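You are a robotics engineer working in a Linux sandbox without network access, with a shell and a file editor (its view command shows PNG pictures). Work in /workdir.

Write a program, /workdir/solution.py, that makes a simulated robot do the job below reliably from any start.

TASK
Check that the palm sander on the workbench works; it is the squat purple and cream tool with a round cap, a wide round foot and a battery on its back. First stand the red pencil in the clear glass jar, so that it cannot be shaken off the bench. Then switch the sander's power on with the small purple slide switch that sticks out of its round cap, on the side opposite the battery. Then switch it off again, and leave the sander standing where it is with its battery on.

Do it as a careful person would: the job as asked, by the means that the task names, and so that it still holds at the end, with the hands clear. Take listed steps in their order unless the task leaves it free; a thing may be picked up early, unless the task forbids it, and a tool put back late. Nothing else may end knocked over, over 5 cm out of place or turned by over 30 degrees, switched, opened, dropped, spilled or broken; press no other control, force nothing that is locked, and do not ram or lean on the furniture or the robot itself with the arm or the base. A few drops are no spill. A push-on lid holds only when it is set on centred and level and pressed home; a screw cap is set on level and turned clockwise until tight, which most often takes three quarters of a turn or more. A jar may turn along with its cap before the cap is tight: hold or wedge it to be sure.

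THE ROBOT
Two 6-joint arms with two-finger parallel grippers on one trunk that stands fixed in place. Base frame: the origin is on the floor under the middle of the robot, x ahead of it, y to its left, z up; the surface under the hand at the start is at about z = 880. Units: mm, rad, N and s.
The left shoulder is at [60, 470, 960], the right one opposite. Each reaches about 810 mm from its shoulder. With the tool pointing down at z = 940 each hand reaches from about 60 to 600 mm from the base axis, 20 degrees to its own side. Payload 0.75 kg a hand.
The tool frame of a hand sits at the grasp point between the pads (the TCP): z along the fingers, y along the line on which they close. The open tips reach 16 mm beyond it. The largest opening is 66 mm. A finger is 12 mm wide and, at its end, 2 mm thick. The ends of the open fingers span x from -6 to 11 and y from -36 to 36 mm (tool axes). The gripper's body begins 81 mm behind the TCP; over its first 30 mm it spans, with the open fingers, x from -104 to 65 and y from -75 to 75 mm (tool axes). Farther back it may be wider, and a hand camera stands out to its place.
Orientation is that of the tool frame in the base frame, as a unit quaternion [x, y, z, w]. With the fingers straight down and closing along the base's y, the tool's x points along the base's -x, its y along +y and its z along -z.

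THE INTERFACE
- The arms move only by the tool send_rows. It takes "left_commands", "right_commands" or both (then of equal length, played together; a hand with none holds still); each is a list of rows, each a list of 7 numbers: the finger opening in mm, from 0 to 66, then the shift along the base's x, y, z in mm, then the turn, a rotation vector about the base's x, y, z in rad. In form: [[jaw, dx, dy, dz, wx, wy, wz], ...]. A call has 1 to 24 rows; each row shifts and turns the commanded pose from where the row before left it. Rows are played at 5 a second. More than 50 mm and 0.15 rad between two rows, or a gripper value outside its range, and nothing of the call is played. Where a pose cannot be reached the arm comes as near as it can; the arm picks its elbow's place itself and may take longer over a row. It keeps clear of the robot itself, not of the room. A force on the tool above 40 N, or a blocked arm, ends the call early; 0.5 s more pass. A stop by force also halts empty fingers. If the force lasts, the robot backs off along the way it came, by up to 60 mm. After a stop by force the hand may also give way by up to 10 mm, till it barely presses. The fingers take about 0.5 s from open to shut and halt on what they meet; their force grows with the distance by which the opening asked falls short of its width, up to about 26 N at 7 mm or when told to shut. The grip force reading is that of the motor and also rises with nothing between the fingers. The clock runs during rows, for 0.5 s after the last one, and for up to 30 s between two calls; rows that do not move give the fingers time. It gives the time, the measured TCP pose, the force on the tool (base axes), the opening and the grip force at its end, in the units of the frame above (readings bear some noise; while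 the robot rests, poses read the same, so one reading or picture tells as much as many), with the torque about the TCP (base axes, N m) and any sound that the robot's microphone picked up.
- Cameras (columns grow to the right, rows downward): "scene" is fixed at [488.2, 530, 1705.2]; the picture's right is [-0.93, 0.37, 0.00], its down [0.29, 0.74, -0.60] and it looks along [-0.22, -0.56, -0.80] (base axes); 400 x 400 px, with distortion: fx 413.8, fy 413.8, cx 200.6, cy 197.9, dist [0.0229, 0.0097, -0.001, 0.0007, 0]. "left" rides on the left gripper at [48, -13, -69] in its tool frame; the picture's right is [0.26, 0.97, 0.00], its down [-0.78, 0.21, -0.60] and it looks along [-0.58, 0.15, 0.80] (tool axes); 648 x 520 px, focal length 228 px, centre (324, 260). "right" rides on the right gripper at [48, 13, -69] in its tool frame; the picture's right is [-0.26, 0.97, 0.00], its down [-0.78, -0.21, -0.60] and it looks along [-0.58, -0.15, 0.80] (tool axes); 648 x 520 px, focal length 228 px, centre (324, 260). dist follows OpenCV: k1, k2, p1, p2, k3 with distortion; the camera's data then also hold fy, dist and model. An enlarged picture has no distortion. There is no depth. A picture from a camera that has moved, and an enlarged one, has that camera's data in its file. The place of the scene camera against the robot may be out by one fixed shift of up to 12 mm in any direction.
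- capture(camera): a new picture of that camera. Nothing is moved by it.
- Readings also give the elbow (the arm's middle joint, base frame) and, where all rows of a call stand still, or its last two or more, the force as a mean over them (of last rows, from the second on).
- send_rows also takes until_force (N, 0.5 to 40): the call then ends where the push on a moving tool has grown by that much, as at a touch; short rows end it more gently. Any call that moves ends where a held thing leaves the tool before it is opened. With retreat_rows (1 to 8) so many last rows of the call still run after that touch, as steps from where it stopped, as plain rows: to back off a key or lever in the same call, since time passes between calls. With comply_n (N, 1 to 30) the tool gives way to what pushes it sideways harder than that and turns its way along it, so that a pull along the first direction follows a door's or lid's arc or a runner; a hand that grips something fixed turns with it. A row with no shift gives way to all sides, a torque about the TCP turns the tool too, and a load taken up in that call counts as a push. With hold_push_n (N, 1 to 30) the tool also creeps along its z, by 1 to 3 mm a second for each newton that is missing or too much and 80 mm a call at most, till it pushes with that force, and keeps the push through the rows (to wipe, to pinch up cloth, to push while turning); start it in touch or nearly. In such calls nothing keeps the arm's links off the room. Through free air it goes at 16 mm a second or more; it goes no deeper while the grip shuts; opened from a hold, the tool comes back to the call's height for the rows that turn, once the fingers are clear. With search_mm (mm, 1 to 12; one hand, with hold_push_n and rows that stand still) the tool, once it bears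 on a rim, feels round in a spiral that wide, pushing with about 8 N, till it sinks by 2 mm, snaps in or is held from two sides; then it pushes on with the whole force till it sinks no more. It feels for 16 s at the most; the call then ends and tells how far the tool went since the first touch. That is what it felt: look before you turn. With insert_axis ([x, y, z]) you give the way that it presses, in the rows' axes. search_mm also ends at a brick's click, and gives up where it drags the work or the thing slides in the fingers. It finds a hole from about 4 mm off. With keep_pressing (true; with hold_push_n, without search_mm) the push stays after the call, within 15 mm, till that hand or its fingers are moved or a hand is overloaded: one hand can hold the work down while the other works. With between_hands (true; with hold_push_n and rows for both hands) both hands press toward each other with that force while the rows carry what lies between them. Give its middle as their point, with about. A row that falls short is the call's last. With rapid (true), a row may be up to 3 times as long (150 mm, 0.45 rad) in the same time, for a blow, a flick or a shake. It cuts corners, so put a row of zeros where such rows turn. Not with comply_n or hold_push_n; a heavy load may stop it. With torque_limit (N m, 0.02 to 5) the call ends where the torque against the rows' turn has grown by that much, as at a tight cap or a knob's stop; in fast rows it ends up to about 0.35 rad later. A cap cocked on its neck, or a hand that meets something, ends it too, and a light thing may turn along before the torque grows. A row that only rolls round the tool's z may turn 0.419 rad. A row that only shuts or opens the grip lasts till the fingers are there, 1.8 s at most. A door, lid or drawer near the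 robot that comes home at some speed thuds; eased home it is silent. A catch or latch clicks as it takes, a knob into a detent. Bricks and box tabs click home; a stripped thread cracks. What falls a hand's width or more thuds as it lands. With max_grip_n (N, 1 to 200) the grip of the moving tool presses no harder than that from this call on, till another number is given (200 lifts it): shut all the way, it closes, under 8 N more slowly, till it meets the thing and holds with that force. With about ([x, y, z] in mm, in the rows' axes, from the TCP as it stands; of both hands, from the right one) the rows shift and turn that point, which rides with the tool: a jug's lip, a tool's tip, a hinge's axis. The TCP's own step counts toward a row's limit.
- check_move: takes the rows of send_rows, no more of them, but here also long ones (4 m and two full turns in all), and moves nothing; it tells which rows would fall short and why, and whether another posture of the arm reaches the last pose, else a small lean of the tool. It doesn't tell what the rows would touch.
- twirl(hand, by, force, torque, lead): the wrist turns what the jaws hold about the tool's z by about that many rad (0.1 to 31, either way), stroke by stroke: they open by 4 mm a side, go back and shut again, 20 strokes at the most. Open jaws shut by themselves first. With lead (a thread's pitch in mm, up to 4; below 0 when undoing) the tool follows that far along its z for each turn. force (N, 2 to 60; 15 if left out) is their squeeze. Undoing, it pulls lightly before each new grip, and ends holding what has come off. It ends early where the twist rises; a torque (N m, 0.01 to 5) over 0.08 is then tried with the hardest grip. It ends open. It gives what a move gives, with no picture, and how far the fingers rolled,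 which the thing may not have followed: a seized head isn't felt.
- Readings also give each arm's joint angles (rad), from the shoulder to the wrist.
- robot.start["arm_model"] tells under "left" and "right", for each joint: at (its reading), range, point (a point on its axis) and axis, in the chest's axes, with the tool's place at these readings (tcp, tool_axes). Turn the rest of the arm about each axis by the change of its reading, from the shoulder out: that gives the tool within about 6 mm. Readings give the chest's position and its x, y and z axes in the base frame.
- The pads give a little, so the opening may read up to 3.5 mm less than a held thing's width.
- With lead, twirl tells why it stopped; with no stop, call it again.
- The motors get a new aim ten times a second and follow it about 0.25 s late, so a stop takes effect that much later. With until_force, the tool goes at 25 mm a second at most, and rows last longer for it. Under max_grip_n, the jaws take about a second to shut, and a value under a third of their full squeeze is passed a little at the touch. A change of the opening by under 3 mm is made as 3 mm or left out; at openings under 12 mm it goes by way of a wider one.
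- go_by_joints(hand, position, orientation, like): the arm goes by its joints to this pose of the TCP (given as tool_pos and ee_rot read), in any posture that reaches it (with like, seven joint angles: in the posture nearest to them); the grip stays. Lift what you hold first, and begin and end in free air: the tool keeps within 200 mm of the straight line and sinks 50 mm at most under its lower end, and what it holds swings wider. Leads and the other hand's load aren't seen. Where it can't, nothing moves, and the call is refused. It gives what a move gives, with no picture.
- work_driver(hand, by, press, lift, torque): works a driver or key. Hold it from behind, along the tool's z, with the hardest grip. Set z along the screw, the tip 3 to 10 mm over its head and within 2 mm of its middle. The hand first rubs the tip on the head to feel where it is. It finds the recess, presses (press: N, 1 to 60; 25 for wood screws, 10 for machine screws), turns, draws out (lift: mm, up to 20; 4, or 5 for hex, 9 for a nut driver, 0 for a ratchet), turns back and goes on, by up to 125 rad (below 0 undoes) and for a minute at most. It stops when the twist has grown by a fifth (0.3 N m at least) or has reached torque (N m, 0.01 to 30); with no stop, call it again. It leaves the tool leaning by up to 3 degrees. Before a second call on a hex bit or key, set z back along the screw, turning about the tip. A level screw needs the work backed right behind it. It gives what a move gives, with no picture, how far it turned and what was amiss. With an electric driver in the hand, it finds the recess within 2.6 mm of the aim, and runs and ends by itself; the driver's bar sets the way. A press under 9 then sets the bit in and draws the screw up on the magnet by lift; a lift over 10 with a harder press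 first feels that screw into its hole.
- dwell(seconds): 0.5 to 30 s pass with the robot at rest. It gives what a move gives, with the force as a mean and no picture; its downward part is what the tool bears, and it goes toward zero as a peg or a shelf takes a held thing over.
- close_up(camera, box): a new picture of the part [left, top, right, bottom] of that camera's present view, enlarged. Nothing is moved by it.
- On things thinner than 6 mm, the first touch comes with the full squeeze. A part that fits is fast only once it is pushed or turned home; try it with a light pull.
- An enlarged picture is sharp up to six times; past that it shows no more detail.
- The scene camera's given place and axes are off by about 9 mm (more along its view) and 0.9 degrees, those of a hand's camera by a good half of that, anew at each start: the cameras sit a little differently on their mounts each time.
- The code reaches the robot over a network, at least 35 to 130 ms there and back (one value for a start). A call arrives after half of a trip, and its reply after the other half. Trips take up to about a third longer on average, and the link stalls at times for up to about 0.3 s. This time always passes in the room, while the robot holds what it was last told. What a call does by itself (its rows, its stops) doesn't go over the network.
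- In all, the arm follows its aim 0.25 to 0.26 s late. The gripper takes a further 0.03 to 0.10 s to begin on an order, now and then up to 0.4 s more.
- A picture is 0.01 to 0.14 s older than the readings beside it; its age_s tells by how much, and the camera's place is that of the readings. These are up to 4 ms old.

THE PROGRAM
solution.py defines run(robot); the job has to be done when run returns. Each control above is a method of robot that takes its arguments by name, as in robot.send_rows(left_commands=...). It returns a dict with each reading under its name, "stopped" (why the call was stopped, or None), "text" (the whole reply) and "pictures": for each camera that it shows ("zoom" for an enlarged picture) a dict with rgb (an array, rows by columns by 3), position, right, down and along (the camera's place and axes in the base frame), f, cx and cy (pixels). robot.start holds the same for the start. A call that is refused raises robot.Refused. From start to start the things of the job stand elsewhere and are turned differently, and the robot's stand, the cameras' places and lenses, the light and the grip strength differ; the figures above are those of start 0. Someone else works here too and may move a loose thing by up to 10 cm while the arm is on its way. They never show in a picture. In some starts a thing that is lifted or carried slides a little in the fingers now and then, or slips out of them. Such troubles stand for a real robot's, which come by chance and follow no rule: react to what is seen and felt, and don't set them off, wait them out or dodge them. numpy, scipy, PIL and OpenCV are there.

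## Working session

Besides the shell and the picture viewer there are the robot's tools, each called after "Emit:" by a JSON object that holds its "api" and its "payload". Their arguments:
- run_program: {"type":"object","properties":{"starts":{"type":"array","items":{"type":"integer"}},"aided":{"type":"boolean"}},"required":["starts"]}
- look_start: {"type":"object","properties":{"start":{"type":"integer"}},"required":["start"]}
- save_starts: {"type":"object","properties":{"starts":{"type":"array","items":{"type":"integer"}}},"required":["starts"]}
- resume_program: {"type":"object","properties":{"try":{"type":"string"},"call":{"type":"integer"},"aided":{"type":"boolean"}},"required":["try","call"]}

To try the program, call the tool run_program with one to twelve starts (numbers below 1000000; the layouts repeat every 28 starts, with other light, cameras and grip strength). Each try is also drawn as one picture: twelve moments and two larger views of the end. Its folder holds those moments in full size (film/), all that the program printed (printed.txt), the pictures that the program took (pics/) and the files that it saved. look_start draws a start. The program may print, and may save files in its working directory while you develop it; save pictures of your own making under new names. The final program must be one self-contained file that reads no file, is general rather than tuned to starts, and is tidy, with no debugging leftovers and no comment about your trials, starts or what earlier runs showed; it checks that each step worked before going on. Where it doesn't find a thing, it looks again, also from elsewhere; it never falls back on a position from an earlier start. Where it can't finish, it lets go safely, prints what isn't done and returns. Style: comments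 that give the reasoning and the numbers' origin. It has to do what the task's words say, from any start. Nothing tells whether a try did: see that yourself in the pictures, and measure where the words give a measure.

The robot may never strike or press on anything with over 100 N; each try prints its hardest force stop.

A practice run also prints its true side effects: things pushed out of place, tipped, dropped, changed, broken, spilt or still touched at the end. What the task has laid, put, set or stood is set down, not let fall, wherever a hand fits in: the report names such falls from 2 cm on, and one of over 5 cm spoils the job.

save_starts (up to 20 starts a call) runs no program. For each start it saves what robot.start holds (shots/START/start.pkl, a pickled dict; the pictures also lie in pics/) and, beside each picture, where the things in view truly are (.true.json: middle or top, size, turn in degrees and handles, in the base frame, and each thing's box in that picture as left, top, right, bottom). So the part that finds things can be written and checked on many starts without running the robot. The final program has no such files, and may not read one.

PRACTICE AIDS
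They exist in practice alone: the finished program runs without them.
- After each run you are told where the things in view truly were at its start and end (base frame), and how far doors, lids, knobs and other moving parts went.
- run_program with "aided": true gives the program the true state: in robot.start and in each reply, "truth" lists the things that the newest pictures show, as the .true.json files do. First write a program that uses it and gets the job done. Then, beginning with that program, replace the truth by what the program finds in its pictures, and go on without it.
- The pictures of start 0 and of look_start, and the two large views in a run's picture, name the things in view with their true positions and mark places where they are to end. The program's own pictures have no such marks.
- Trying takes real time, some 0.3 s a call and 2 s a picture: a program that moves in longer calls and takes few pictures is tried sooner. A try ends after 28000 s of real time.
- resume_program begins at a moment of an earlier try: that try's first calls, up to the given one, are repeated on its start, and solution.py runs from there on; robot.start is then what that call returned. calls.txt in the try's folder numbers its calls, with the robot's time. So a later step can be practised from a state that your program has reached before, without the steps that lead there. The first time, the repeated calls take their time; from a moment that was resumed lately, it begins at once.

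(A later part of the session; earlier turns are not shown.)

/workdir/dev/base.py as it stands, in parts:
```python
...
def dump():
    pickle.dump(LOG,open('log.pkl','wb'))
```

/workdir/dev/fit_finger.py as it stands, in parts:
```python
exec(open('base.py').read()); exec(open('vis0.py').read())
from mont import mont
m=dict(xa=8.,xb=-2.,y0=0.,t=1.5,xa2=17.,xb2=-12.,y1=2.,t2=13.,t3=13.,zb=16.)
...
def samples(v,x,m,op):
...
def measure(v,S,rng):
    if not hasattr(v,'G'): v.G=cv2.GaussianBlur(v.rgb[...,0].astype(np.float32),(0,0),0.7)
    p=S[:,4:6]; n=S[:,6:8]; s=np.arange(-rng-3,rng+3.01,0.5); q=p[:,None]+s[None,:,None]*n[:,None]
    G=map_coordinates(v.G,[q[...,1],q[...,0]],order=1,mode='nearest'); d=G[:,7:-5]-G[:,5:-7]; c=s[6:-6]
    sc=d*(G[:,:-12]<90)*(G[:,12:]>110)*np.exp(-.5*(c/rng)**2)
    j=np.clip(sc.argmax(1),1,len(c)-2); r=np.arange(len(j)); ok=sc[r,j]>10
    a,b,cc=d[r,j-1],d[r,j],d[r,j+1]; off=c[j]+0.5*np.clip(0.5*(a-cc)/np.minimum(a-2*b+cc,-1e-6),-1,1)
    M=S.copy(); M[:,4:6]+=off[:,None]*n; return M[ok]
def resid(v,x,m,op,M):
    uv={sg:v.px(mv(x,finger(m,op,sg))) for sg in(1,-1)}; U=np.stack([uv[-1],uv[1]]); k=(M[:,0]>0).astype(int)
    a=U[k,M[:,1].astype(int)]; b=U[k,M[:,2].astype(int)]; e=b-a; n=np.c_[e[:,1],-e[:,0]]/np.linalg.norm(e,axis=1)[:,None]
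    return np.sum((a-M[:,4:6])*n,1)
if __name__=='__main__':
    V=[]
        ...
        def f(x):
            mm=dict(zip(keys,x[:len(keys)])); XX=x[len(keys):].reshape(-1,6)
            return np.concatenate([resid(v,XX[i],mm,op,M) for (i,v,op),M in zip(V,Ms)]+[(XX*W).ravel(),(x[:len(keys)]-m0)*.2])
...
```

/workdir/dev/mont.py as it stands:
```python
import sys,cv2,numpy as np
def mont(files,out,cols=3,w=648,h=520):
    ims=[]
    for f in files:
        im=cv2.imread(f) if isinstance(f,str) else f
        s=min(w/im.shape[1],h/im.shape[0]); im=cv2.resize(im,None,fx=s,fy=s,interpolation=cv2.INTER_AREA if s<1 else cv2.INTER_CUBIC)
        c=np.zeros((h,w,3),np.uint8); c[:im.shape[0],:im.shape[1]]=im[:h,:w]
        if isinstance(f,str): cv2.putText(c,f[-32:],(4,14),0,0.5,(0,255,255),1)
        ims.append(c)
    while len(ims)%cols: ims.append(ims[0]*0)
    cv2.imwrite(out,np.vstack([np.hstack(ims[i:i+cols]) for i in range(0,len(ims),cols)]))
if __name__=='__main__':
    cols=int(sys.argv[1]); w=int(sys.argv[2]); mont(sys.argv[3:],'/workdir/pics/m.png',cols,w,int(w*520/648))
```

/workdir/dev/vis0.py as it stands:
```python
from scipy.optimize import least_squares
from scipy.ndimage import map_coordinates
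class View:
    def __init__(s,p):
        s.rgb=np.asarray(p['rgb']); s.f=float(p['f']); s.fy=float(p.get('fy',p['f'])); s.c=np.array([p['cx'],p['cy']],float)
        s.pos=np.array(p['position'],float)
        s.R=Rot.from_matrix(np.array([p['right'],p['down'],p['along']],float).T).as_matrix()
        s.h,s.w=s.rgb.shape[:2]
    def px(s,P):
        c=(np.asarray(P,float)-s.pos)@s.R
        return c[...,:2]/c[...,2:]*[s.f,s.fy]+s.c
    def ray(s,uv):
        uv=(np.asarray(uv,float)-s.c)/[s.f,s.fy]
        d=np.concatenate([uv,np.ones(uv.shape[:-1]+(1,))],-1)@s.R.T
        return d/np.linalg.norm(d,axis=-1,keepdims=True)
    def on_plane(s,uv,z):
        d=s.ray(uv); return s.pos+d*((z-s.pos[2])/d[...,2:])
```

View /workdir/pics/m.png

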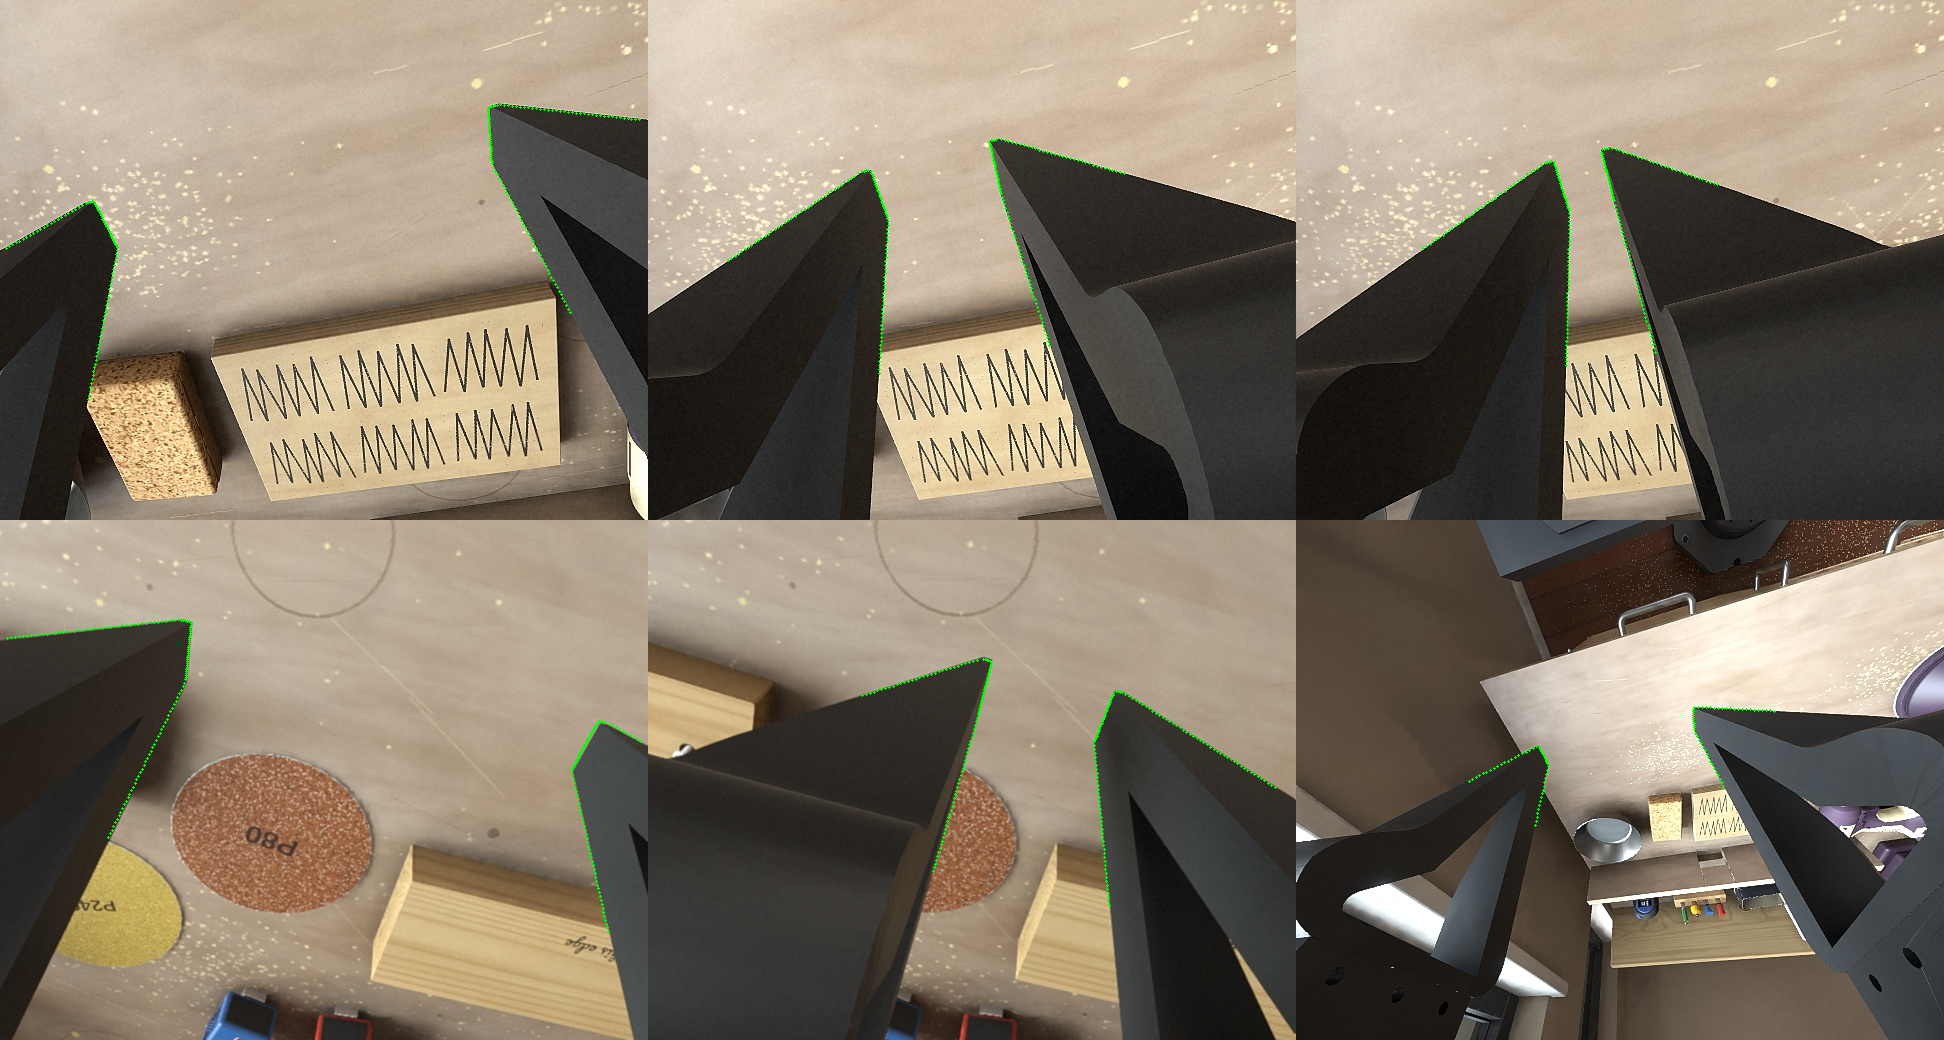

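```bash
cd /workdir/dev; cat > m1_geom.py <<'E'
import cv2
import numpy as np
from scipy.ndimage import map_coordinates
from scipy.optimize import least_squares
from scipy.spatial.transform import Rotation

UP = np.array([0.0, 0.0, 1.0])
BENCH = 880.0  # height of the bench top, from the robot's description


class Trouble(Exception):
    """A step could not be done, or could not be seen to have worked."""


# ---------------------------------------------------------------- geometry


def unit(v):
    v = np.asarray(v, float)
    return v / np.linalg.norm(v, axis=-1, keepdims=True)


def rot(vector):
    return Rotation.from_rotvec(np.array(vector, float)).as_matrix()


def rotvec(matrix):
    return Rotation.from_matrix(matrix).as_rotvec()


def heading(angle):
    return np.array([np.cos(angle), np.sin(angle), 0.0])


def bearing(v):
    return float(np.arctan2(v[1], v[0]))


class Pose:
    """A rigid placing: calling it maps points from its own frame outward."""

    def __init__(self, p=(0, 0, 0), R=np.eye(3)):
        self.p, self.R = np.array(p, float), np.array(R, float)

    def __call__(self, points):
        return np.asarray(points, float) @ self.R.T + self.p

    def __matmul__(self, other):
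        return Pose(self(other.p), self.R @ other.R)

    def inverse(self):
        return Pose(-self.R.T @ self.p, self.R.T)

    def shifted(self, by):
        return Pose(self.p + by, self.R)

    def toward(self, other, share):
        turn = rotvec(other.R @ self.R.T)
        return Pose(self.p + share * (other.p - self.p), rot(share * turn) @ self.R)

    def gap(self, other):
        """Distance (mm) and angle (rad) to another pose."""
        return np.linalg.norm(other.p - self.p), np.linalg.norm(rotvec(other.R @ self.R.T))


def hand_facing(forward, lean):
    """Tool axes with the hand camera looking along `forward` (a level direction)
    and the fingers leaning `lean` rad from straight down toward it."""
    z = np.sin(lean) * forward - np.cos(lean) * UP
    y = np.cross(UP, forward)
    return np.column_stack([np.cross(y, z), y, z])


def rings(profile, count=72):
    """Points on the solid of revolution with these (radius, height) corners."""
    a = np.linspace(0, 2 * np.pi, count, endpoint=False)
    return np.concatenate([np.column_stack([r * np.cos(a), r * np.sin(a), np.full(count, z)])
                           for r, z in profile])


def corners(low, high):
    return np.array([[x, y, z] for x in (low[0], high[0]) for y in (low[1], high[1])
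                     for z in (low[2], high[2])], float)


def rounded_box(low, high, radius):
    ball = unit([[i, j, k] for i in (-1, 0, 1) for j in (-1, 0, 1) for k in (-1, 0, 1)
                 if i or j or k])
    core = corners(np.add(low, radius), np.subtract(high, radius))
    return (core[:, None] + radius * ball).reshape(-1, 3)


# ---------------------------------------------------------------- pictures


class View:
    """A picture with its pinhole camera; lens distortion is taken out first."""

    def __init__(self, picture):
        self.f = np.array([picture["f"], picture.get("fy", picture["f"])], float)
        self.c = np.array([picture["cx"], picture["cy"]], float)
        self.rgb = np.ascontiguousarray(picture["rgb"])
        if np.any(picture.get("dist", 0)):
            K = np.array([[self.f[0], 0, self.c[0]], [0, self.f[1], self.c[1]], [0, 0, 1]])
            self.rgb = cv2.undistort(self.rgb, K, np.array(picture["dist"], float))
        self.size = np.array(self.rgb.shape[1::-1])
        axes = np.column_stack([picture["right"], picture["down"], picture["along"]])
        self.pose = Pose(picture["position"], Rotation.from_matrix(axes).as_matrix())

    def depth(self, points):
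        return (np.asarray(points, float) - self.pose.p) @ self.pose.R[:, 2]

    def pixel(self, points):
        local = (np.asarray(points, float) - self.pose.p) @ self.pose.R
        return local[..., :2] / np.maximum(local[..., 2:], 1.0) * self.f + self.c

    def ray(self, pixels):
        xy = (np.asarray(pixels, float) - self.c) / self.f
        return unit(np.concatenate([xy, np.ones(xy.shape[:-1] + (1,))], -1) @ self.pose.R.T)

    def at_height(self, pixels, z):
        ray = self.ray(pixels)
        return self.pose.p + ray * (z - self.pose.p[2]) / np.minimum(ray[..., 2:], -1e-3)

    def holds(self, pixels, margin=0):
        return np.all((pixels >= margin) & (pixels <= self.size - 1 - margin), axis=-1)

    def smooth(self, sigma):
        return cv2.GaussianBlur(self.rgb.astype(np.float32), (0, 0), sigma)


def sample(image, pixels):
    return map_coordinates(image, [pixels[..., 1], pixels[..., 0]], order=1, mode="nearest")
E
cat > m2_arm.py <<'E'


# ---------------------------------------------------------------- the arms


class Chain:
    """Forward and inverse kinematics from robot.start["arm_model"]."""

    WEIGHT = np.array([1, 1, 1, 200, 200, 200.0])  # 1 rad counts as the hand's length

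    def __init__(self, start, side):
        model = start["arm_model"][side]
        chest = Pose(start["chest position"], np.array(start["chest axes"], float).T)
        self.used = [i for i, axis in enumerate(model["axis"]) if np.any(axis)]
        self.at = np.array(model["at"])[self.used]
        self.low, self.high = np.array(model["range"])[self.used].T
        self.points = chest(np.array(model["point"])[self.used])
        self.axes = unit(np.array(model["axis"])[self.used] @ chest.R.T)
        tool_axes = Rotation.from_matrix(np.array(model["tool_axes"]).T).as_matrix()
        self.tool = chest @ Pose(model["tcp"], tool_axes)

    def forward(self, q):
        """The tool's pose, and a point and an axis for each joint."""
        link, points, axes = Pose(), [], []
        turns = rot(self.axes * (q - self.at)[:, None])
        for point, axis, turn in zip(self.points, self.axes, turns):
            points.append(link(point))
            axes.append(link.R @ axis)
            link = link @ Pose(point - turn @ point, turn)
        return link @ self.tool, np.array(points), np.array(axes)

    def inverse(self, goal, q, rounds=30):
        """Damped least squares from q: the joint angles and the miss in mm."""
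        for _ in range(rounds):
            tool, points, axes = self.forward(q)
            miss = np.r_[goal.p - tool.p, rotvec(goal.R @ tool.R.T)] * self.WEIGHT
            if np.linalg.norm(miss) < 0.02:
                break
            J = np.vstack([np.cross(axes, tool.p - points).T, axes.T]) * self.WEIGHT[:, None]
            step = np.linalg.solve(J.T @ J + 16 * np.eye(6), J.T @ miss)
            q = np.clip(q + step * min(1, 0.5 / np.abs(step).max()), self.low, self.high)
        return q, np.linalg.norm(miss)


class Arm:
    """One arm. Rows are steps of the commanded pose, so that pose is tracked here."""

    # How far each joint trails its command before it slips (rad), measured by
    # reversing in small steps; taken a little low so that it never overshoots.
    DRAG = np.array([0.003, 0.013, 0.008, 0.002, 0.004, 0.002])

    def __init__(self, robot, side):
        self.robot, self.side = robot, side
        self.chain = Chain(robot.start, side)
        self.read(robot.start)
        self.home = self.command = self.pose
        self.jaw = 66.0
        self.bias = np.zeros(6)  # command less reading at the middle of each joint's drag
        self.mount = Pose()      # mends the camera's given place, in the tool frame

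    def read(self, reply):
        self.reply = reply
        side = self.side
        self.pose = Pose(reply[side + "_tool_pos"],
                         Rotation.from_quat(reply[side + "_ee_rot"]).as_matrix())
        # The pose is read more finely than the joint angles are.
        joints = np.array(reply[side + "_joint angles"])[self.chain.used]
        self.q = self.chain.inverse(self.pose, joints)[0]
        self.opening = reply[side + "_opening"]

    def play(self, poses, jaw=None, **options):
        """Send one row for each commanded pose. True if nothing stopped it."""
        self.jaw = self.jaw if jaw is None else float(np.clip(jaw, 0, 66))
        for first in range(0, len(poses), 24):
            rows = []
            for pose in poses[first:first + 24]:
                step = np.r_[pose.p - self.command.p, rotvec(pose.R @ self.command.R.T)]
                rows.append([self.jaw] + step.tolist())
                self.command = pose
            self.read(self.robot.send_rows(**{self.side + "_commands": rows}, **options))
            if self.reply["stopped"]:
                print('STOPPED', self.reply["text"])  # DEV
                self.command = self.chain.forward(self.q + self.bias)[0]
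                return False
        return True

    def grip(self, jaw, rows=3, **options):
        return self.play([self.command] * rows, jaw, **options)

    def go(self, goal, stride=30.0, turn=0.1, jaw=None, **options):
        """Go straight until the *reading* is at the goal: each joint's command leads
        by its drag, the way it has to turn. `stride` is the mm per row (0.2 s)."""
        chain, start = self.chain, self.command
        distance, angle = self.pose.gap(goal)
        target = before = self.q
        for share in np.linspace(0, 1, int(max(distance / 40, angle / 0.2)) + 2)[1:]:
            before = target
            target, miss = chain.inverse(self.pose.toward(goal, share), target)
        if miss > 3:
            raise Trouble("the %s hand cannot reach where it has to go" % self.side)
        lag = chain.inverse(start, self.q)[0] - self.q
        moving = np.abs(target - before) > 0.0007
        way = np.sign(target - before)
        lead = np.where(moving, self.bias + way * self.DRAG,
                        np.clip(lag, self.bias - self.DRAG / 2, self.bias + self.DRAG / 2))
        end = chain.forward(target + lead)[0]
        distance, angle = start.gap(end)
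        count = int(max(distance / stride, angle / turn)) + 1
        poses = [start.toward(end, (i + 1) / count) for i in range(count)]
        if not self.play(poses + [end], jaw, **options):
            return False
        self.bias = np.where(moving, target + lead - self.q - way * self.DRAG, self.bias)
        return True

    def settle(self, goal, within=0.8, **options):
        """Go to the goal and mend what the soft joints leave over."""
        for _ in range(5):
            if not self.go(goal, **options):
                return False
            distance, angle = self.pose.gap(goal)
            print('   settle', self.side, np.round(self.pose.p - goal.p, 1), np.round(np.degrees(angle), 1), np.round(self.bias * 1000), self.reply[self.side + '_ft_force'])  # DEV
            if distance < within and angle < 0.01 + within / 200:
                break
        return True

    def look(self, box=None):
        """A picture of the hand's camera, placed truly against the fingers."""
        if box is None:
            picture = self.robot.capture(camera=self.side)["pictures"][self.side]
        else:
            picture = self.robot.close_up(camera=self.side, box=box)["pictures"]["zoom"]
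        view = View(picture)
        view.pose = self.pose @ self.mount @ self.pose.inverse() @ view.pose
        LOG.append((self.side, picture, self.reply, self.mount.p, self.mount.R))  # DEV
        return view
E
cat > devhead.py <<'E'
import pickle, time, traceback  # DEV
LOG = []  # DEV
E
cat > e4.py <<'E'
np.set_printoptions(precision=2, suppress=True, linewidth=200)
import types
def loadmod(src):
    m=types.ModuleType('m'); exec(src,m.__dict__); return m
FS=loadmod(SRC_FS); FF=loadmod(SRC_FF)
def oldview(M,v):
    return M.View(dict(rgb=v.rgb,f=v.f[0],cx=v.c[0],cy=v.c[1],position=v.pose.p,right=v.pose.R[:,0],down=v.pose.R[:,1],along=v.pose.R[:,2]))
FM={'xa': 7.96, 'xb': -1.96, 'y0': -0.12, 't': 1.64, 'xa2': 15.11, 'xb2': -14.49, 'y1': 3.33, 't2': 17.68, 't3': 13.0, 'zb': 15.9}
SM={'padz': 9.0, 'skr': 59.2, 'skz': 14.1, 'topr': 35.6, 'topz': 45.8, 'cr0': 36.1, 'cz0': 47.3, 'crm': 34.1, 'czm': 63.5, 'cr1': 35.5, 'cz1': 105.9, 'kr0': 35.8, 'kr1': 41.8, 'kr2': 42.3, 'kr3': 40.4, 'kr4': 36.6, 'kz4': 134.6, 'kz5': 139.7, 'sx': 49.1, 'sy0': -12.3, 'sy1': 3.6, 'sz0': 114.3, 'sz1': 127.9}
def calib(A):
    V=[]
    for j in (50,25):
        A.grip(j); v=A.look([205,160,445,352]); v.pose=A.pose.inverse()@v.pose; V.append((oldview(FF,v),A.opening))
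    x=np.zeros(6)
    for rng in (60,40,20,8,4,2):
        Ms=[FF.measure(v,FF.samples(v,x,FM,op),rng) for v,op in V]
        s=least_squares(lambda x:np.concatenate([FF.resid(v,x,FM,op,M) for (v,op),M in zip(V,Ms)]+[x*[.3,.3,.3,300,300,300]]),x,loss='soft_l1',f_scale=max(.5,rng/8),x_scale=[1,1,1,.02,.02,.02]); x=s.x
    print('calib',x[:3],np.degrees(x[3:]),np.median(np.abs(s.fun)))
    R=rot(x[3:]); A.mount=Pose(np.array([0,0,16])-R@[0,0,16]+x[:3],R).inverse()
def fit(A,x0,rngs=(30,20,12,8,5,3)):
    v=oldview(FS,A.look([194,120,494,360])); parts=FS.model(SM); x=x0.copy()
    for rng in rngs:
        M=FS.measure(v,FS.samples(v,x,parts),rng)
        s=least_squares(lambda x:np.r_[FS.resid(v,x,parts,M),(x-x0)*np.array([.1,.1,.1,30,30,100])*(1+rng/4)],x,loss='cauchy',f_scale=rng/4,x_scale=[1,1,1,.01,.01,.01]); x=s.x
    T=Pose(x[:3],rot([0,0,-np.pi/2])@rot(x[3:]))
    print('fit',x[:3],np.degrees(x[3:]),np.median(np.abs(s.fun)),'tip in sander',T.inverse()(A.pose([3,0,16])))
    return x,T
def tr(r,tag=''):
    T={t['name']:t for t in r['truth']}
    print(tag,r.get('time_s'),[(n,T[n]['centre'],T[n].get('yaw'),T[n].get('now')) for n in('palm sander','sander switch','pencil') if n in T],{k:v for k,v in r.items() if k in('right_opening','right_finger_force','right_ft_force','right_tool_pos','stopped')},[l for l in r['text'].split('\n') if not l.startswith(('left','right','chest','time'))])
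def run(robot):
  try:
    R=Arm(robot,'right')
    T={t['name']:t for t in robot.start['truth']}
    c=np.array(T['medium sanding disc']['centre']); c[2]=880
    Rh=hand_facing(np.array([0,1.,0]),np.radians(20))
    R.go(Pose(c+[0,-200,220],Rh)); calib(R); R.grip(44)
    R.settle(Pose(c+[0,-70,190],Rh))
    x,S=fit(R,np.r_[c,0,0,0])
    for tipS in ([55,5,135],[50,5,120],[47.5,5,113],[47.5,5,113]):
        R.settle(Pose(S(tipS)-Rh@[3,0,16],Rh),stride=8)
        x,S=fit(R,x,(8,5,3))
    tr(robot.capture(camera='scene'))
    for j in (36,32,28,24,20,17):
        R.grip(j,rows=1,max_grip_n=10); tr(R.reply,'close'); tr(robot.capture(camera='scene')); x,S=fit(R,x,(8,5,3))
    R.grip(44)
    for i in range(5):
        tr(robot.dwell(seconds=1)); tr(robot.capture(camera='scene'))
  finally:
    pickle.dump(LOG,open('log.pkl','wb'))
E
cat > mk4.py <<'E'
import sys
def src(f):
    s=open(f).read().split("if __name__")[0].replace("exec(open('base.py').read()); exec(open('vis0.py').read())","").replace("from mont import mont","")
    return open('base.py').read()+open('vis0.py').read()+s
open('../solution.py','w').write(open('devhead.py').read()+open('m1_geom.py').read()+open('m2_arm.py').read()+'SRC_FS=%r\nSRC_FF=%r\n'%(src('fit_sander.py'),src('fit_finger.py'))+open(sys.argv[1]).read())
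E
python3 mk4.py e4.py
```

```text
(no output)
```

Emit:
{"api": "run_program", "payload": {"starts": [2], "aided": true}}

```text
start 2: the program ran to its end; ended at 48 s after 57 calls; force stops 0; side effects: none; picture: runs/007_start2/film.png
truly, at the start (base frame, mm): pencil middle [336.0, 248.0, 884.0], turned 168.0 degrees; glass brush jar middle [383.0, 84.0, 934.0], turned -15.0 degrees; sander switch middle [395.0, -125.0, 1002.0], slid to 0.0 (shut 0.0, open 9.0); four amp hour battery middle [400.0, -5.0, 972.0], turned -90.0 degrees; palm sander middle [402.0, -80.0, 951.0], turned -90.0 degrees; medium sanding disc middle [400.0, -80.0, 881.0], turned -90.0 degrees; purple driver bit middle [555.0, -184.0, 909.0], turned to -0.0 degrees (shut 0.0, open 360.0); coarse sanding disc middle [580.0, 365.0, 881.0], turned -95.0 degrees; thick pine board middle [590.0, 590.0, 897.0], turned -87.0 degrees; purple driver trigger middle [611.0, -136.0, 911.0], slid to -0.0 (shut 0.0, open 8.0)
truly, at the end (base frame, mm): pencil middle [336.0, 248.0, 884.0], turned 168.0 degrees; glass brush jar middle [383.0, 84.0, 934.0], turned -15.0 degrees; sander switch middle [402.0, -125.0, 1002.0], slid to 0.1 (shut 0.0, open 9.0); palm sander middle [406.0, -80.0, 951.0], turned -87.0 degrees; four amp hour battery middle [399.0, -5.0, 972.0], turned -87.0 degrees; medium sanding disc middle [404.0, -80.0, 881.0], turned -87.0 degrees; purple driver bit middle [555.0, -184.0, 909.0], turned to -0.0 degrees (shut 0.0, open 360.0); purple driver trigger middle [611.0, -136.0, 911.0], slid to -0.0 (shut 0.0, open 8.0); impact driver middle [636.0, -126.0, 915.0], turned -90.0 degrees; four amp hour battery middle [629.0, -12.0, 917.0],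 turned -90.0 degrees; pine cleat middle [542.0, 160.0, 894.0], turned -90.0 degrees; five amp hour battery middle [713.0, 99.0, 906.0], turned 93.0 degrees; coarse sanding disc middle [580.0, 365.0, 881.0], turned -95.0 degrees; thick pine board middle [590.0, 590.0, 897.0], turned -87.0 degrees; battery charger middle [820.0, 30.0, 932.0], turned -90.0 degrees
truly, parts that move: sander switch slides from 0 (shut) to 9 (open) mm: 0 at the start, 0 to 3.6 on the way, 0.1 at the end; purple driver bit turns from 0 (shut) to 360 (open) degrees: -0 at the start, -0 to -0 on the way, -0 at the end; purple driver trigger slides from 0 (shut) to 8 (open) mm: -0 at the start, -0 to -0 on the way, -0 at the end; right workbench drawer slides from 0 (shut) to 380 (open) mm: 0 at the start, 0 to 0 on the way, 0 at the end; middle workbench drawer slides from 0 (shut) to 380 (open) mm: 0 at the start, 0 to 0 on the way, 0 at the end; second cleat screw slides from 0 (shut) to 8 (open) mm: 8 at the start, 8 to 8 on the way, 8 at the end; third cleat screw slides from 0 (shut) to 8 (open) mm: 8 at the start, 8 to 8 on the way, 8 at the end
ander', [406.0, -80.0, 951.0], -87.0, None), ('sander switch', [402.0, -125.0, 1002.0], None, 0.1), ('pencil', [336.0, 248.0, 884.0], 168.0, None)] {'stopped': None, 'right_tool_pos': [406.6, -131.2, 1009.0], 'right_ft_force': [2.1, 2.3, 2.7], 'right_opening': 43.7, 'right_finger_force': 0.1} []
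 None [('palm sander', [406.0, -80.0, 951.0], -87.0, None), ('sander switch', [402.0, -125.0, 1002.0], None, 0.1), ('pencil', [336.0, 248.0, 884.0], 168.0, None)] {'stopped': None} ['taken']
 42.7 [('palm sander', [406.0, -80.0, 951.0], -87.0, None), ('sander switch', [402.0, -125.0, 1002.0], None, 0.1), ('pencil', [336.0, 248.0, 884.0], 168.0, None)] {'stopped': None, 'right_tool_pos': [406.6, -131.2, 1008.9], 'right_ft_force': [2.6, 2.5, 1.6], 'right_opening': 43.7, 'right_finger_force': 0.0} []
 None [('palm sander', [406.0, -80.0, 951.0], -87.0, None), ('sander switch', [402.0, -125.0, 1002.0], None, 0.1), ('pencil', [336.0, 248.0, 884.0], 168.0, None)] {'stopped': None} ['taken']
 44.3 [('palm sander', [406.0, -80.0, 951.0], -87.0, None), ('sander switch', [402.0, -125.0, 1002.0], None, 0.1), ('pencil', [336.0, 248.0, 884.0], 168.0, None)] {'stopped': None, 'right_tool_pos': [406.6, -131.3, 1008.8], 'right_ft_force': [2.4, 1.7, 1.9], 'right_opening': 43.7, 'right_finger_force': 0.0} []
 None [('palm sander', [406.0, -80.0, 951.0], -87.0, None), ('sander switch', [402.0, -125.0, 1002.0], None, 0.1), ('pencil', [336.0, 248.0, 884.0], 168.0, None)] {'stopped': None} ['taken']
 46.0 [('palm sander', [406.0, -80.0, 951.0], -87.0, None), ('sander switch', [402.0, -125.0, 1002.0], None, 0.1), ('pencil', [336.0, 248.0, 884.0], 168.0, None)] {'stopped': None, 'right_tool_pos': [406.6, -131.3, 1008.8], 'right_ft_force': [0.9, 1.8, 1.6], 'right_opening': 43.7, 'right_finger_force': 0.1} []
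 None [('palm sander', [406.0, -80.0, 951.0], -87.0, None), ('sander switch', [402.0, -125.0, 1002.0], None, 0.1), ('pencil', [336.0, 248.0, 884.0], 168.0, None)] {'stopped': None} ['taken']
 47.6 [('palm sander', [406.0, -80.0, 951.0], -87.0, None), ('sander switch', [402.0, -125.0, 1002.0], None, 0.1), ('pencil', [336.0, 248.0, 884.0], 168.0, None)] {'stopped': None, 'right_tool_pos': [406.7, -131.3, 1008.7], 'right_ft_force': [1.8, 1.7, 1.5], 'right_opening': 43.7, 'right_finger_force': 0.1} []
 None [('palm sander', [406.0, -80.0, 951.0], -87.0, None), ('sander switch', [402.0, -125.0, 1002.0], None, 0.1), ('pencil', [336.0, 248.0, 884.0], 168.0, None)] {'stopped': None} ['taken']
```

```bash
cd /workdir/runs/007_start2; cut -c1-330 printed.txt | sed "s/('pencil'.*None)\]//" | head -70; cd pics; ls *zoom.png; python3 ../../../dev/mont.py 3 648 $(ls *zoom.png | tail -9)
```

```text
calib [-1.48  3.47 -2.9 ] [-0.3   0.55  0.62] 0.5263763336118608
   settle right [1.4 2.5 6.9] 1.3 [ 13. -15.  13. -19. -32.   9.] [-9.3, -8.8, -3.3]
   settle right [-0.5 -0.8 -0.3] 0.2 [ 13. -11.   7. -15. -29.  10.] [3.1, 1.6, 6.1]
   settle right [-0.1  0.   1.1] 0.5 [ 15. -17.  20. -19. -44.  10.] [-16.5, -10.4, -10.7]
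   settle right [ 1.   0.6 -4.7] 0.1 [ 15. -22.  11. -19. -32.  10.] [18.3, 12.3, 8.1]
   settle right [ 0.2 -0.1 -1.4] 0.2 [ 15. -22.   8. -19. -29.   8.] [0.6, -1.9, -10.2]
fit [398.57 -85.75 876.07] [-0.1  -1.54  1.91] 0.2535126154624789 tip in sander [ 66.49  -0.8  174.74]
   settle right [-2.1 -0.5  4.9] 0.9 [ 14.  -7.  -0. -20. -25.  17.] [3.1, 1.9, 7.1]
   settle right [ 0.1  0.4 -0.7] 0.2 [ 14.  -8.  -1. -21. -23.  22.] [-15.8, -11.4, -7.5]
   settle right [ 0.1 -0.9 -0.7] 0.4 [ 14. -10.  -1. -19. -27.  17.] [-2.4, -1.7, -6.0]
   settle right [ 1.2 -0.2 -0.2] 0.3 [ 14. -12.   2. -15. -26.  12.] [10.7, 7.5, 4.2]
   settle right [-0.8  0.7  0.1] 0.3 [ 14. -11.   1. -17. -26.  16.] [9.7, 8.5, 2.4]
fit [398.64 -85.03 876.52] [-0.09 -1.44  2.09] 0.15030826098543454 tip in sander [ 54.78   4.   134.7 ]
   settle right [-0.3 -0.3  1.9] 0.3 [ 16.  -7.  -0. -21. -26.  16.] [3.5, 1.1, 8.1]
   settle right [-0.5  0.5 -0.1] 0.2 [ 12.  -6.  -1. -17. -26.  14.] [-12.8, -10.2, -4.9]
fit [398.71 -84.87 876.81] [-0.07 -1.35  2.12] 0.18745896500091763 tip in sander [ 49.45   4.5  119.7 ]
   settle right [ 0.2 -0.2  0.2] 0.1 [ 12.  -6.  -1. -15. -26.  12.] [4.0, 2.0, 6.5]
fit [398.89 -84.58 877.02] [-0.01 -1.28  2.1 ] 0.1933390009064572 tip in sander [ 47.84   5.2  113.09]
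   settle right [ 0.1 -0.  -1.3] 0.1 [ 12.  -8.  -1. -15. -26.  11.] [-8.9, -6.8, -1.6]
   settle right [-0.8  0.2 -1.2] 0.4 [ 12.  -9.  -2. -15. -28.  11.] [-0.3, -1.4, -6.3]
   settle right [ 0.1  0.3 -0.5] 0.1 [ 12. -10.  -2. -16. -26.  13.] [-0.8, -1.9, -6.0]
fit [398.89 -84.68 877.  ] [-0.02 -1.25  2.12] 0.17419039591686442 tip in sander [ 47.04   5.08 112.54]
 None [('palm sander', [402.0, -80.0, 951.0], -90.0, None), ('sander switch', [395.0, -125.0, 1002.0], None, 0.0),  {'stopped': None} ['taken']
close 31.0 [('palm sander', [402.0, -80.0, 951.0], -90.0, None), ('sander switch', [396.0, -125.0, 1002.0], None, 0.3),  {'stopped': None, 'right_tool_pos': [406.0, -131.3, 1007.8], 'right_ft_force': [-3.8, -1.3, -6.0], 'right_opening': 35.3, 'right_finger_force': 0.2} []
 None [('palm sander', [402.0, -80.0, 951.0], -90.0, None), ('sander switch', [396.0, -125.0, 1002.0], None, 0.3),  {'stopped': None} ['taken']
fit [398.99 -84.62 876.99] [-0.08 -1.32  2.45] 0.20739301261648144 tip in sander [ 46.88   4.92 113.72]
close 32.5 [('palm sander', [403.0, -80.0, 951.0], -90.0, None), ('sander switch', [397.0, -125.0, 1002.0], None, 1.1),  {'stopped': None, 'right_tool_pos': [406.0, -130.9, 1008.3], 'right_ft_force': [6.3, 4.0, -1.0], 'right_opening': 32.5, 'right_finger_force': 1.1} []
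 None [('palm sander', [403.0, -80.0, 951.0], -90.0, None), ('sander switch', [397.0, -125.0, 1002.0], None, 1.1),  {'stopped': None} ['taken']
fit [399.06 -84.61 876.77] [-0.13 -1.36  3.71] 0.15877373110688583 tip in sander [ 46.65   3.83 114.42]
close 33.5 [('palm sander', [403.0, -80.0, 952.0], -90.0, None), ('sander switch', [399.0, -125.0, 1002.0], None, 2.2),  {'stopped': None, 'right_tool_pos': [405.9, -131.0, 1008.6], 'right_ft_force': [-3.4, -2.6, -7.9], 'right_opening': 29.8, 'right_finger_force': 1.0} []
 None [('palm sander', [403.0, -80.0, 952.0], -90.0, None), ('sander switch', [399.0, -125.0, 1002.0], None, 2.2),  {'stopped': None} ['taken']
fit [399.06 -84.72 876.88] [-0.22 -1.44  5.16] 0.1693957239500771 tip in sander [ 46.87   2.39 114.55]
close 34.5 [('palm sander', [404.0, -80.0, 952.0], -88.0, None), ('sander switch', [402.0, -125.0, 1002.0], None, 3.0),  {'stopped': None, 'right_tool_pos': [406.4, -130.8, 1008.7], 'right_ft_force': [8.8, 5.8, 0.2], 'right_opening': 24.5, 'right_finger_force': 0.4} []
 None [('palm sander', [404.0, -80.0, 952.0], -88.0, None), ('sander switch', [402.0, -125.0, 1002.0], None, 3.0),  {'stopped': None} ['taken']
fit [400.9  -84.64 877.29] [-0.21 -1.51  5.22] 0.18054462820179026 tip in sander [ 46.77   1.08 114.18]
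close 35.7 [('palm sander', [405.0, -80.0, 952.0], -88.0, None), ('sander switch', [404.0, -125.0, 1002.0], None, 3.3),  {'stopped': None, 'right_tool_pos': [406.6, -130.9, 1008.8], 'right_ft_force': [1.8, 1.7, -6.3], 'right_opening': 21.7, 'right_finger_force': 0.5} []
 None [('palm sander', [405.0, -80.0, 952.0], -88.0, None), ('sander switch', [404.0, -125.0, 1002.0], None, 3.3),  {'stopped': None} ['taken']
fit [401.78 -84.71 877.31] [-0.18 -1.5   5.34] 0.13743676049322376 tip in sander [ 46.71   0.41 114.27]
close 37.0 [('palm sander', [406.0, -80.0, 952.0], -87.0, None), ('sander switch', [405.0, -125.0, 1002.0], None, 3.6),  {'stopped': None, 'right_tool_pos': [406.7, -131.1, 1009.1], 'right_ft_force': [-3.5, -3.6, -7.3], 'right_opening': 18.6, 'right_finger_force': 0.6} []
 None [('palm sander', [406.0, -80.0, 952.0], -87.0, None), ('sander switch', [405.0, -125.0, 1002.0], None, 3.6),  {'stopped': None} ['taken']
fit [402.51 -84.8  877.25] [-0.22 -1.52  5.4 ] 0.1594511623763388 tip in sander [ 46.82  -0.35 114.6 ]
 41.0 [('palm sander', [406.0, -80.0, 951.0], -87.0, None), ('sander switch', [402.0, -125.0, 1002.0], None, 0.1),  {'stopped': None, 'right_tool_pos': [406.6, -131.2, 1009.0], 'right_ft_force': [2.1, 2.3, 2.7], 'right_opening': 43.7, 'right_finger_force': 0.1} []
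 None [('palm sander', [406.0, -80.0, 951.0], -87.0, None), ('sander switch', [402.0, -125.0, 1002.0], None, 0.1),  {'stopped': None} ['taken']
 42.7 [('palm sander', [406.0, -80.0, 951.0], -87.0, None), ('sander switch', [402.0, -125.0, 1002.0], None, 0.1),  {'stopped': None, 'right_tool_pos': [406.6, -131.2, 1008.9], 'right_ft_force': [2.6, 2.5, 1.6], 'right_opening': 43.7, 'right_finger_force': 0.0} []
 None [('palm sander', [406.0, -80.0, 951.0], -87.0, None), ('sander switch', [402.0, -125.0, 1002.0], None, 0.1),  {'stopped': None} ['taken']
 44.3 [('palm sander', [406.0, -80.0, 951.0], -87.0, None), ('sander switch', [402.0, -125.0, 1002.0], None, 0.1),  {'stopped': None, 'right_tool_pos': [406.6, -131.3, 1008.8], 'right_ft_force': [2.4, 1.7, 1.9], 'right_opening': 43.7, 'right_finger_force': 0.0} []
 None [('palm sander', [406.0, -80.0, 951.0], -87.0, None), ('sander switch', [402.0, -125.0, 1002.0], None, 0.1),  {'stopped': None} ['taken']
 46.0 [('palm sander', [406.0, -80.0, 951.0], -87.0, None), ('sander switch', [402.0, -125.0, 1002.0], None, 0.1),  {'stopped': None, 'right_tool_pos': [406.6, -131.3, 1008.8], 'right_ft_force': [0.9, 1.8, 1.6], 'right_opening': 43.7, 'right_finger_force': 0.1} []
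 None [('palm sander', [406.0, -80.0, 951.0], -87.0, None), ('sander switch', [402.0, -125.0, 1002.0], None, 0.1),  {'stopped': None} ['taken']
 47.6 [('palm sander', [406.0, -80.0, 951.0], -87.0, None), ('sander switch', [402.0, -125.0, 1002.0], None, 0.1),  {'stopped': None, 'right_tool_pos': [406.7, -131.3, 1008.7], 'right_ft_force': [1.8, 1.7, 1.5], 'right_opening': 43.7, 'right_finger_force': 0.1} []
 None [('palm sander', [406.0, -80.0, 951.0], -87.0, None), ('sander switch', [402.0, -125.0, 1002.0], None, 0.1),  {'stopped': None} ['taken']
004_zoom.png
006_zoom.png
014_zoom.png
021_zoom.png
025_zoom.png
027_zoom.png
032_zoom.png
036_zoom.png
039_zoom.png
042_zoom.png
045_zoom.png
048_zoom.png
051_zoom.png
```

View /workdir/pics/m.png

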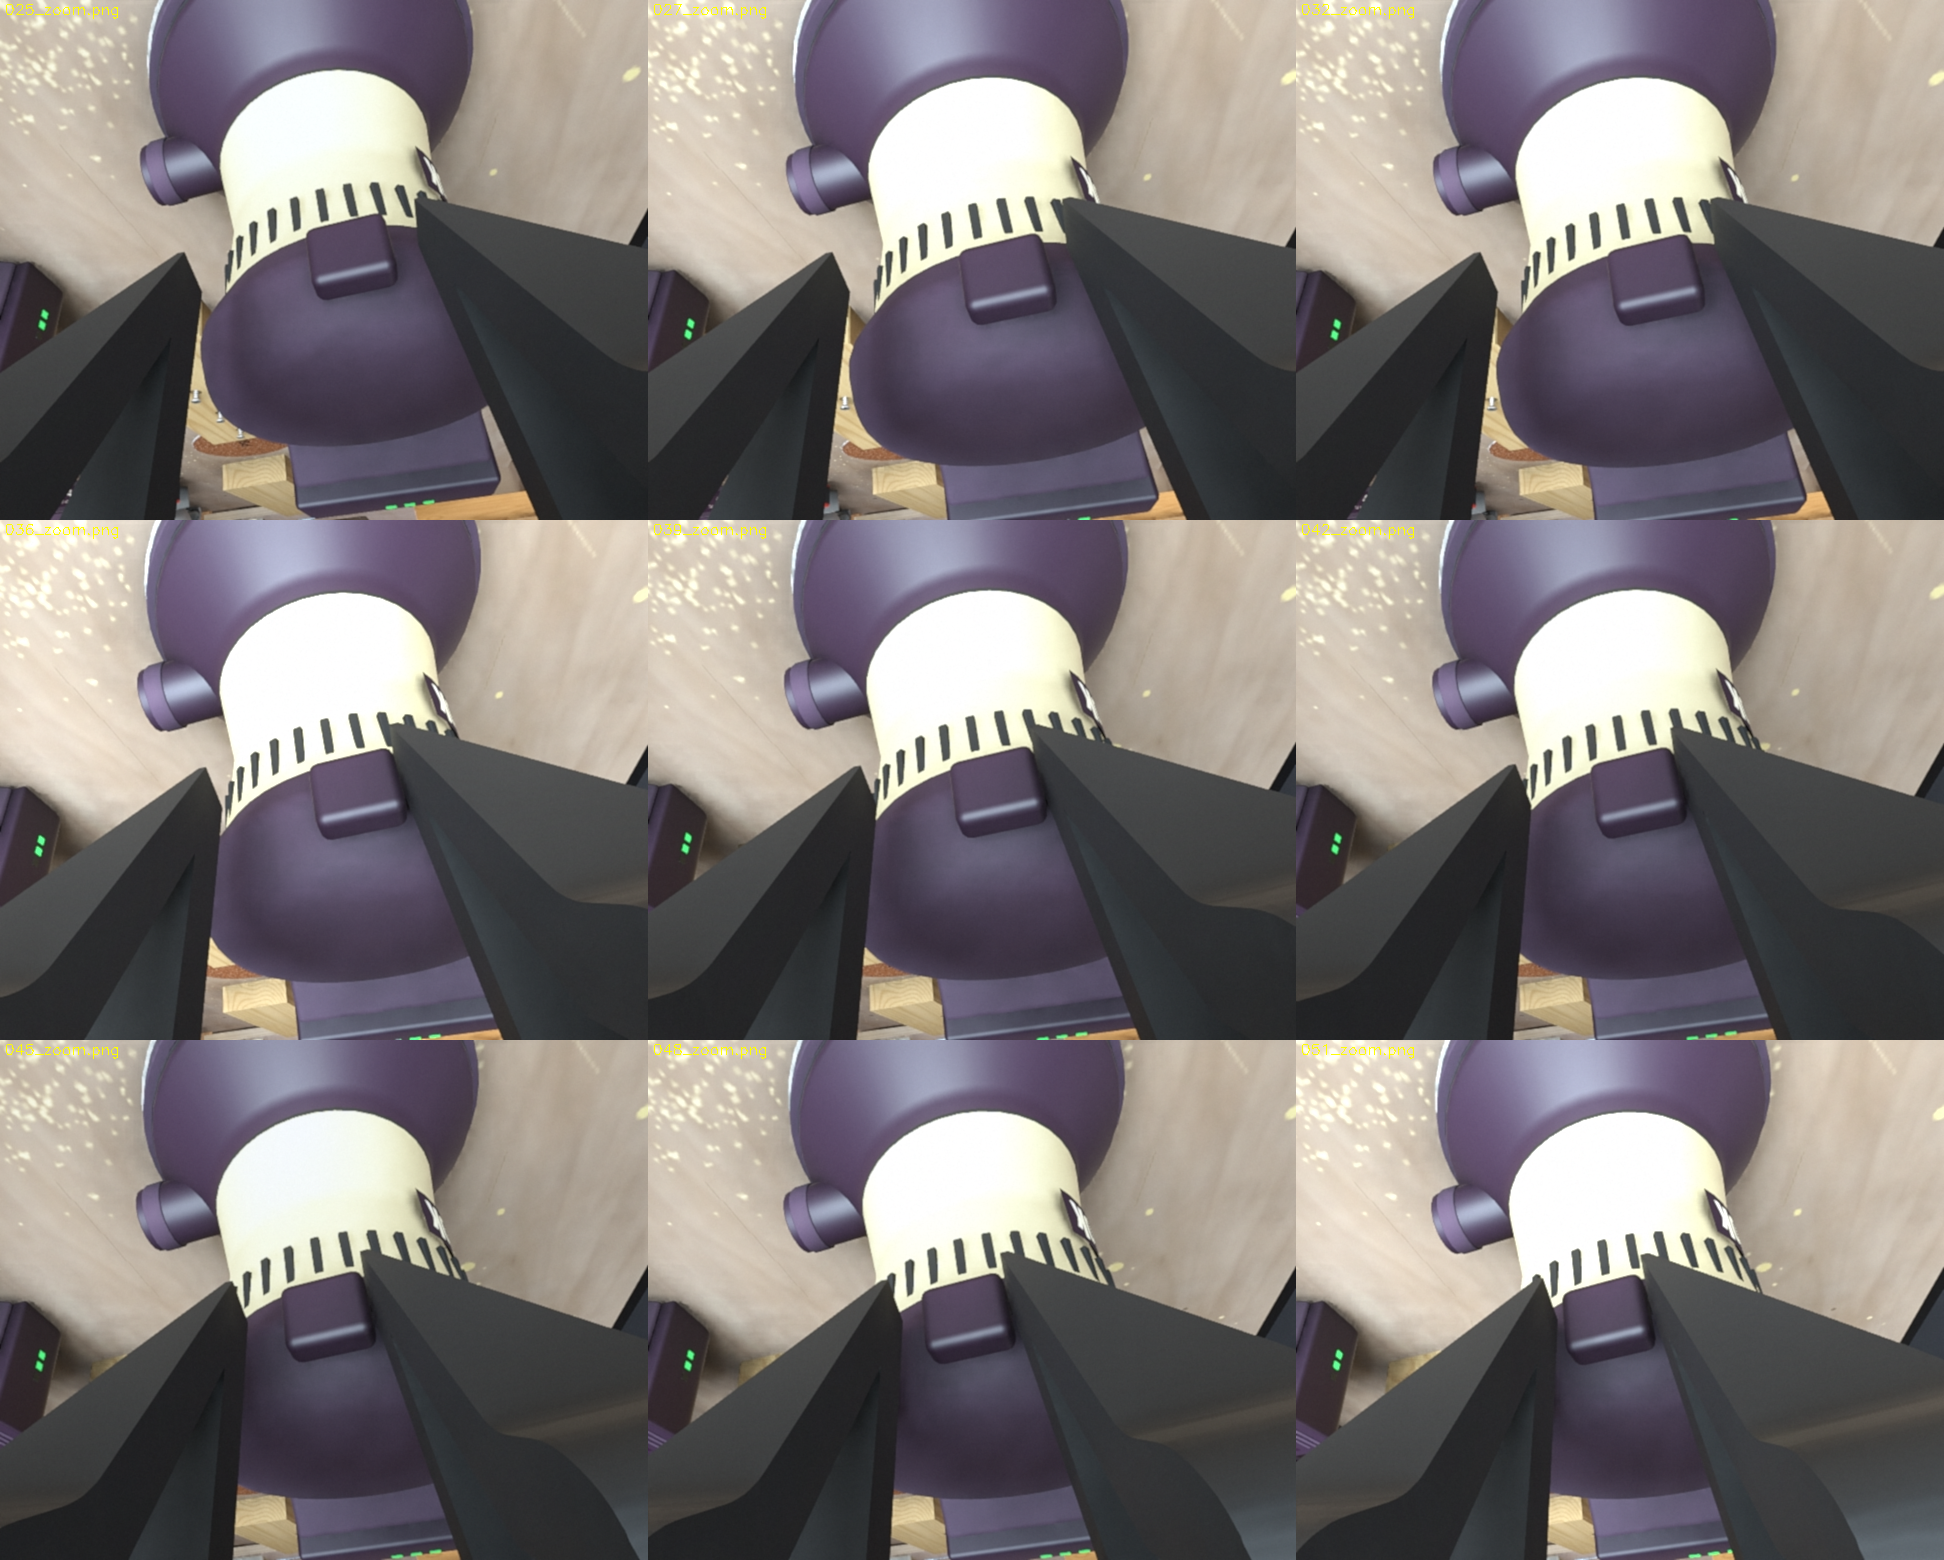

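```bash
cd /workdir/dev; python3 - <<'E'
s=open('e4.py').read()
head=s.split("def run(robot):")[0]
open('e_common.py','w').write(head)
open('e5.py','w').write(head+'''
def run(robot):
  try:
    R=Arm(robot,'right')
    T={t['name']:t for t in robot.start['truth']}
    c=np.array(T['medium sanding disc']['centre']); c[2]=880
    Rh=hand_facing(np.array([0,1.,0]),np.radians(20))
    R.go(Pose(c+[0,-200,220],Rh)); calib(R); R.grip(30)
    R.settle(Pose(c+[0,-70,190],Rh),within=3)
    x,S=fit(R,np.r_[c,0,0,0])
    for tipS in ([55,-4.4,135],[50,-4.4,120],[48,-4.4,113],[48,-4.4,113]):
        R.settle(Pose(S(tipS)-Rh@[3,0,16],Rh),stride=8,within=1.2)
        x,S=fit(R,x,(8,5,3))
    R.grip(0,rows=2,max_grip_n=20); tr(R.reply,'pinch'); x,S=fit(R,x,(8,5,3))
    R.play([R.command]*4,hold_push_n=6,insert_axis=[0,0,-1],keep_pressing=False); tr(R.reply,'press'); print(R.reply['text']); x,S=fit(R,x,(8,5,3))
    for i in range(6):
        R.play([R.command.shifted([3,0,0])],hold_push_n=6,insert_axis=[0,0,-1]); tr(R.reply,'slide'); x,S=fit(R,x,(8,5,3))
    print(R.reply['text'])
    R.grip(60)
    for i in range(5):
        tr(robot.dwell(seconds=1)); tr(robot.capture(camera='scene'))
  finally:
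    pickle.dump(LOG,open('log.pkl','wb'))
''')
E
python3 mk4.py e5.py
```

```text
(no output)
```

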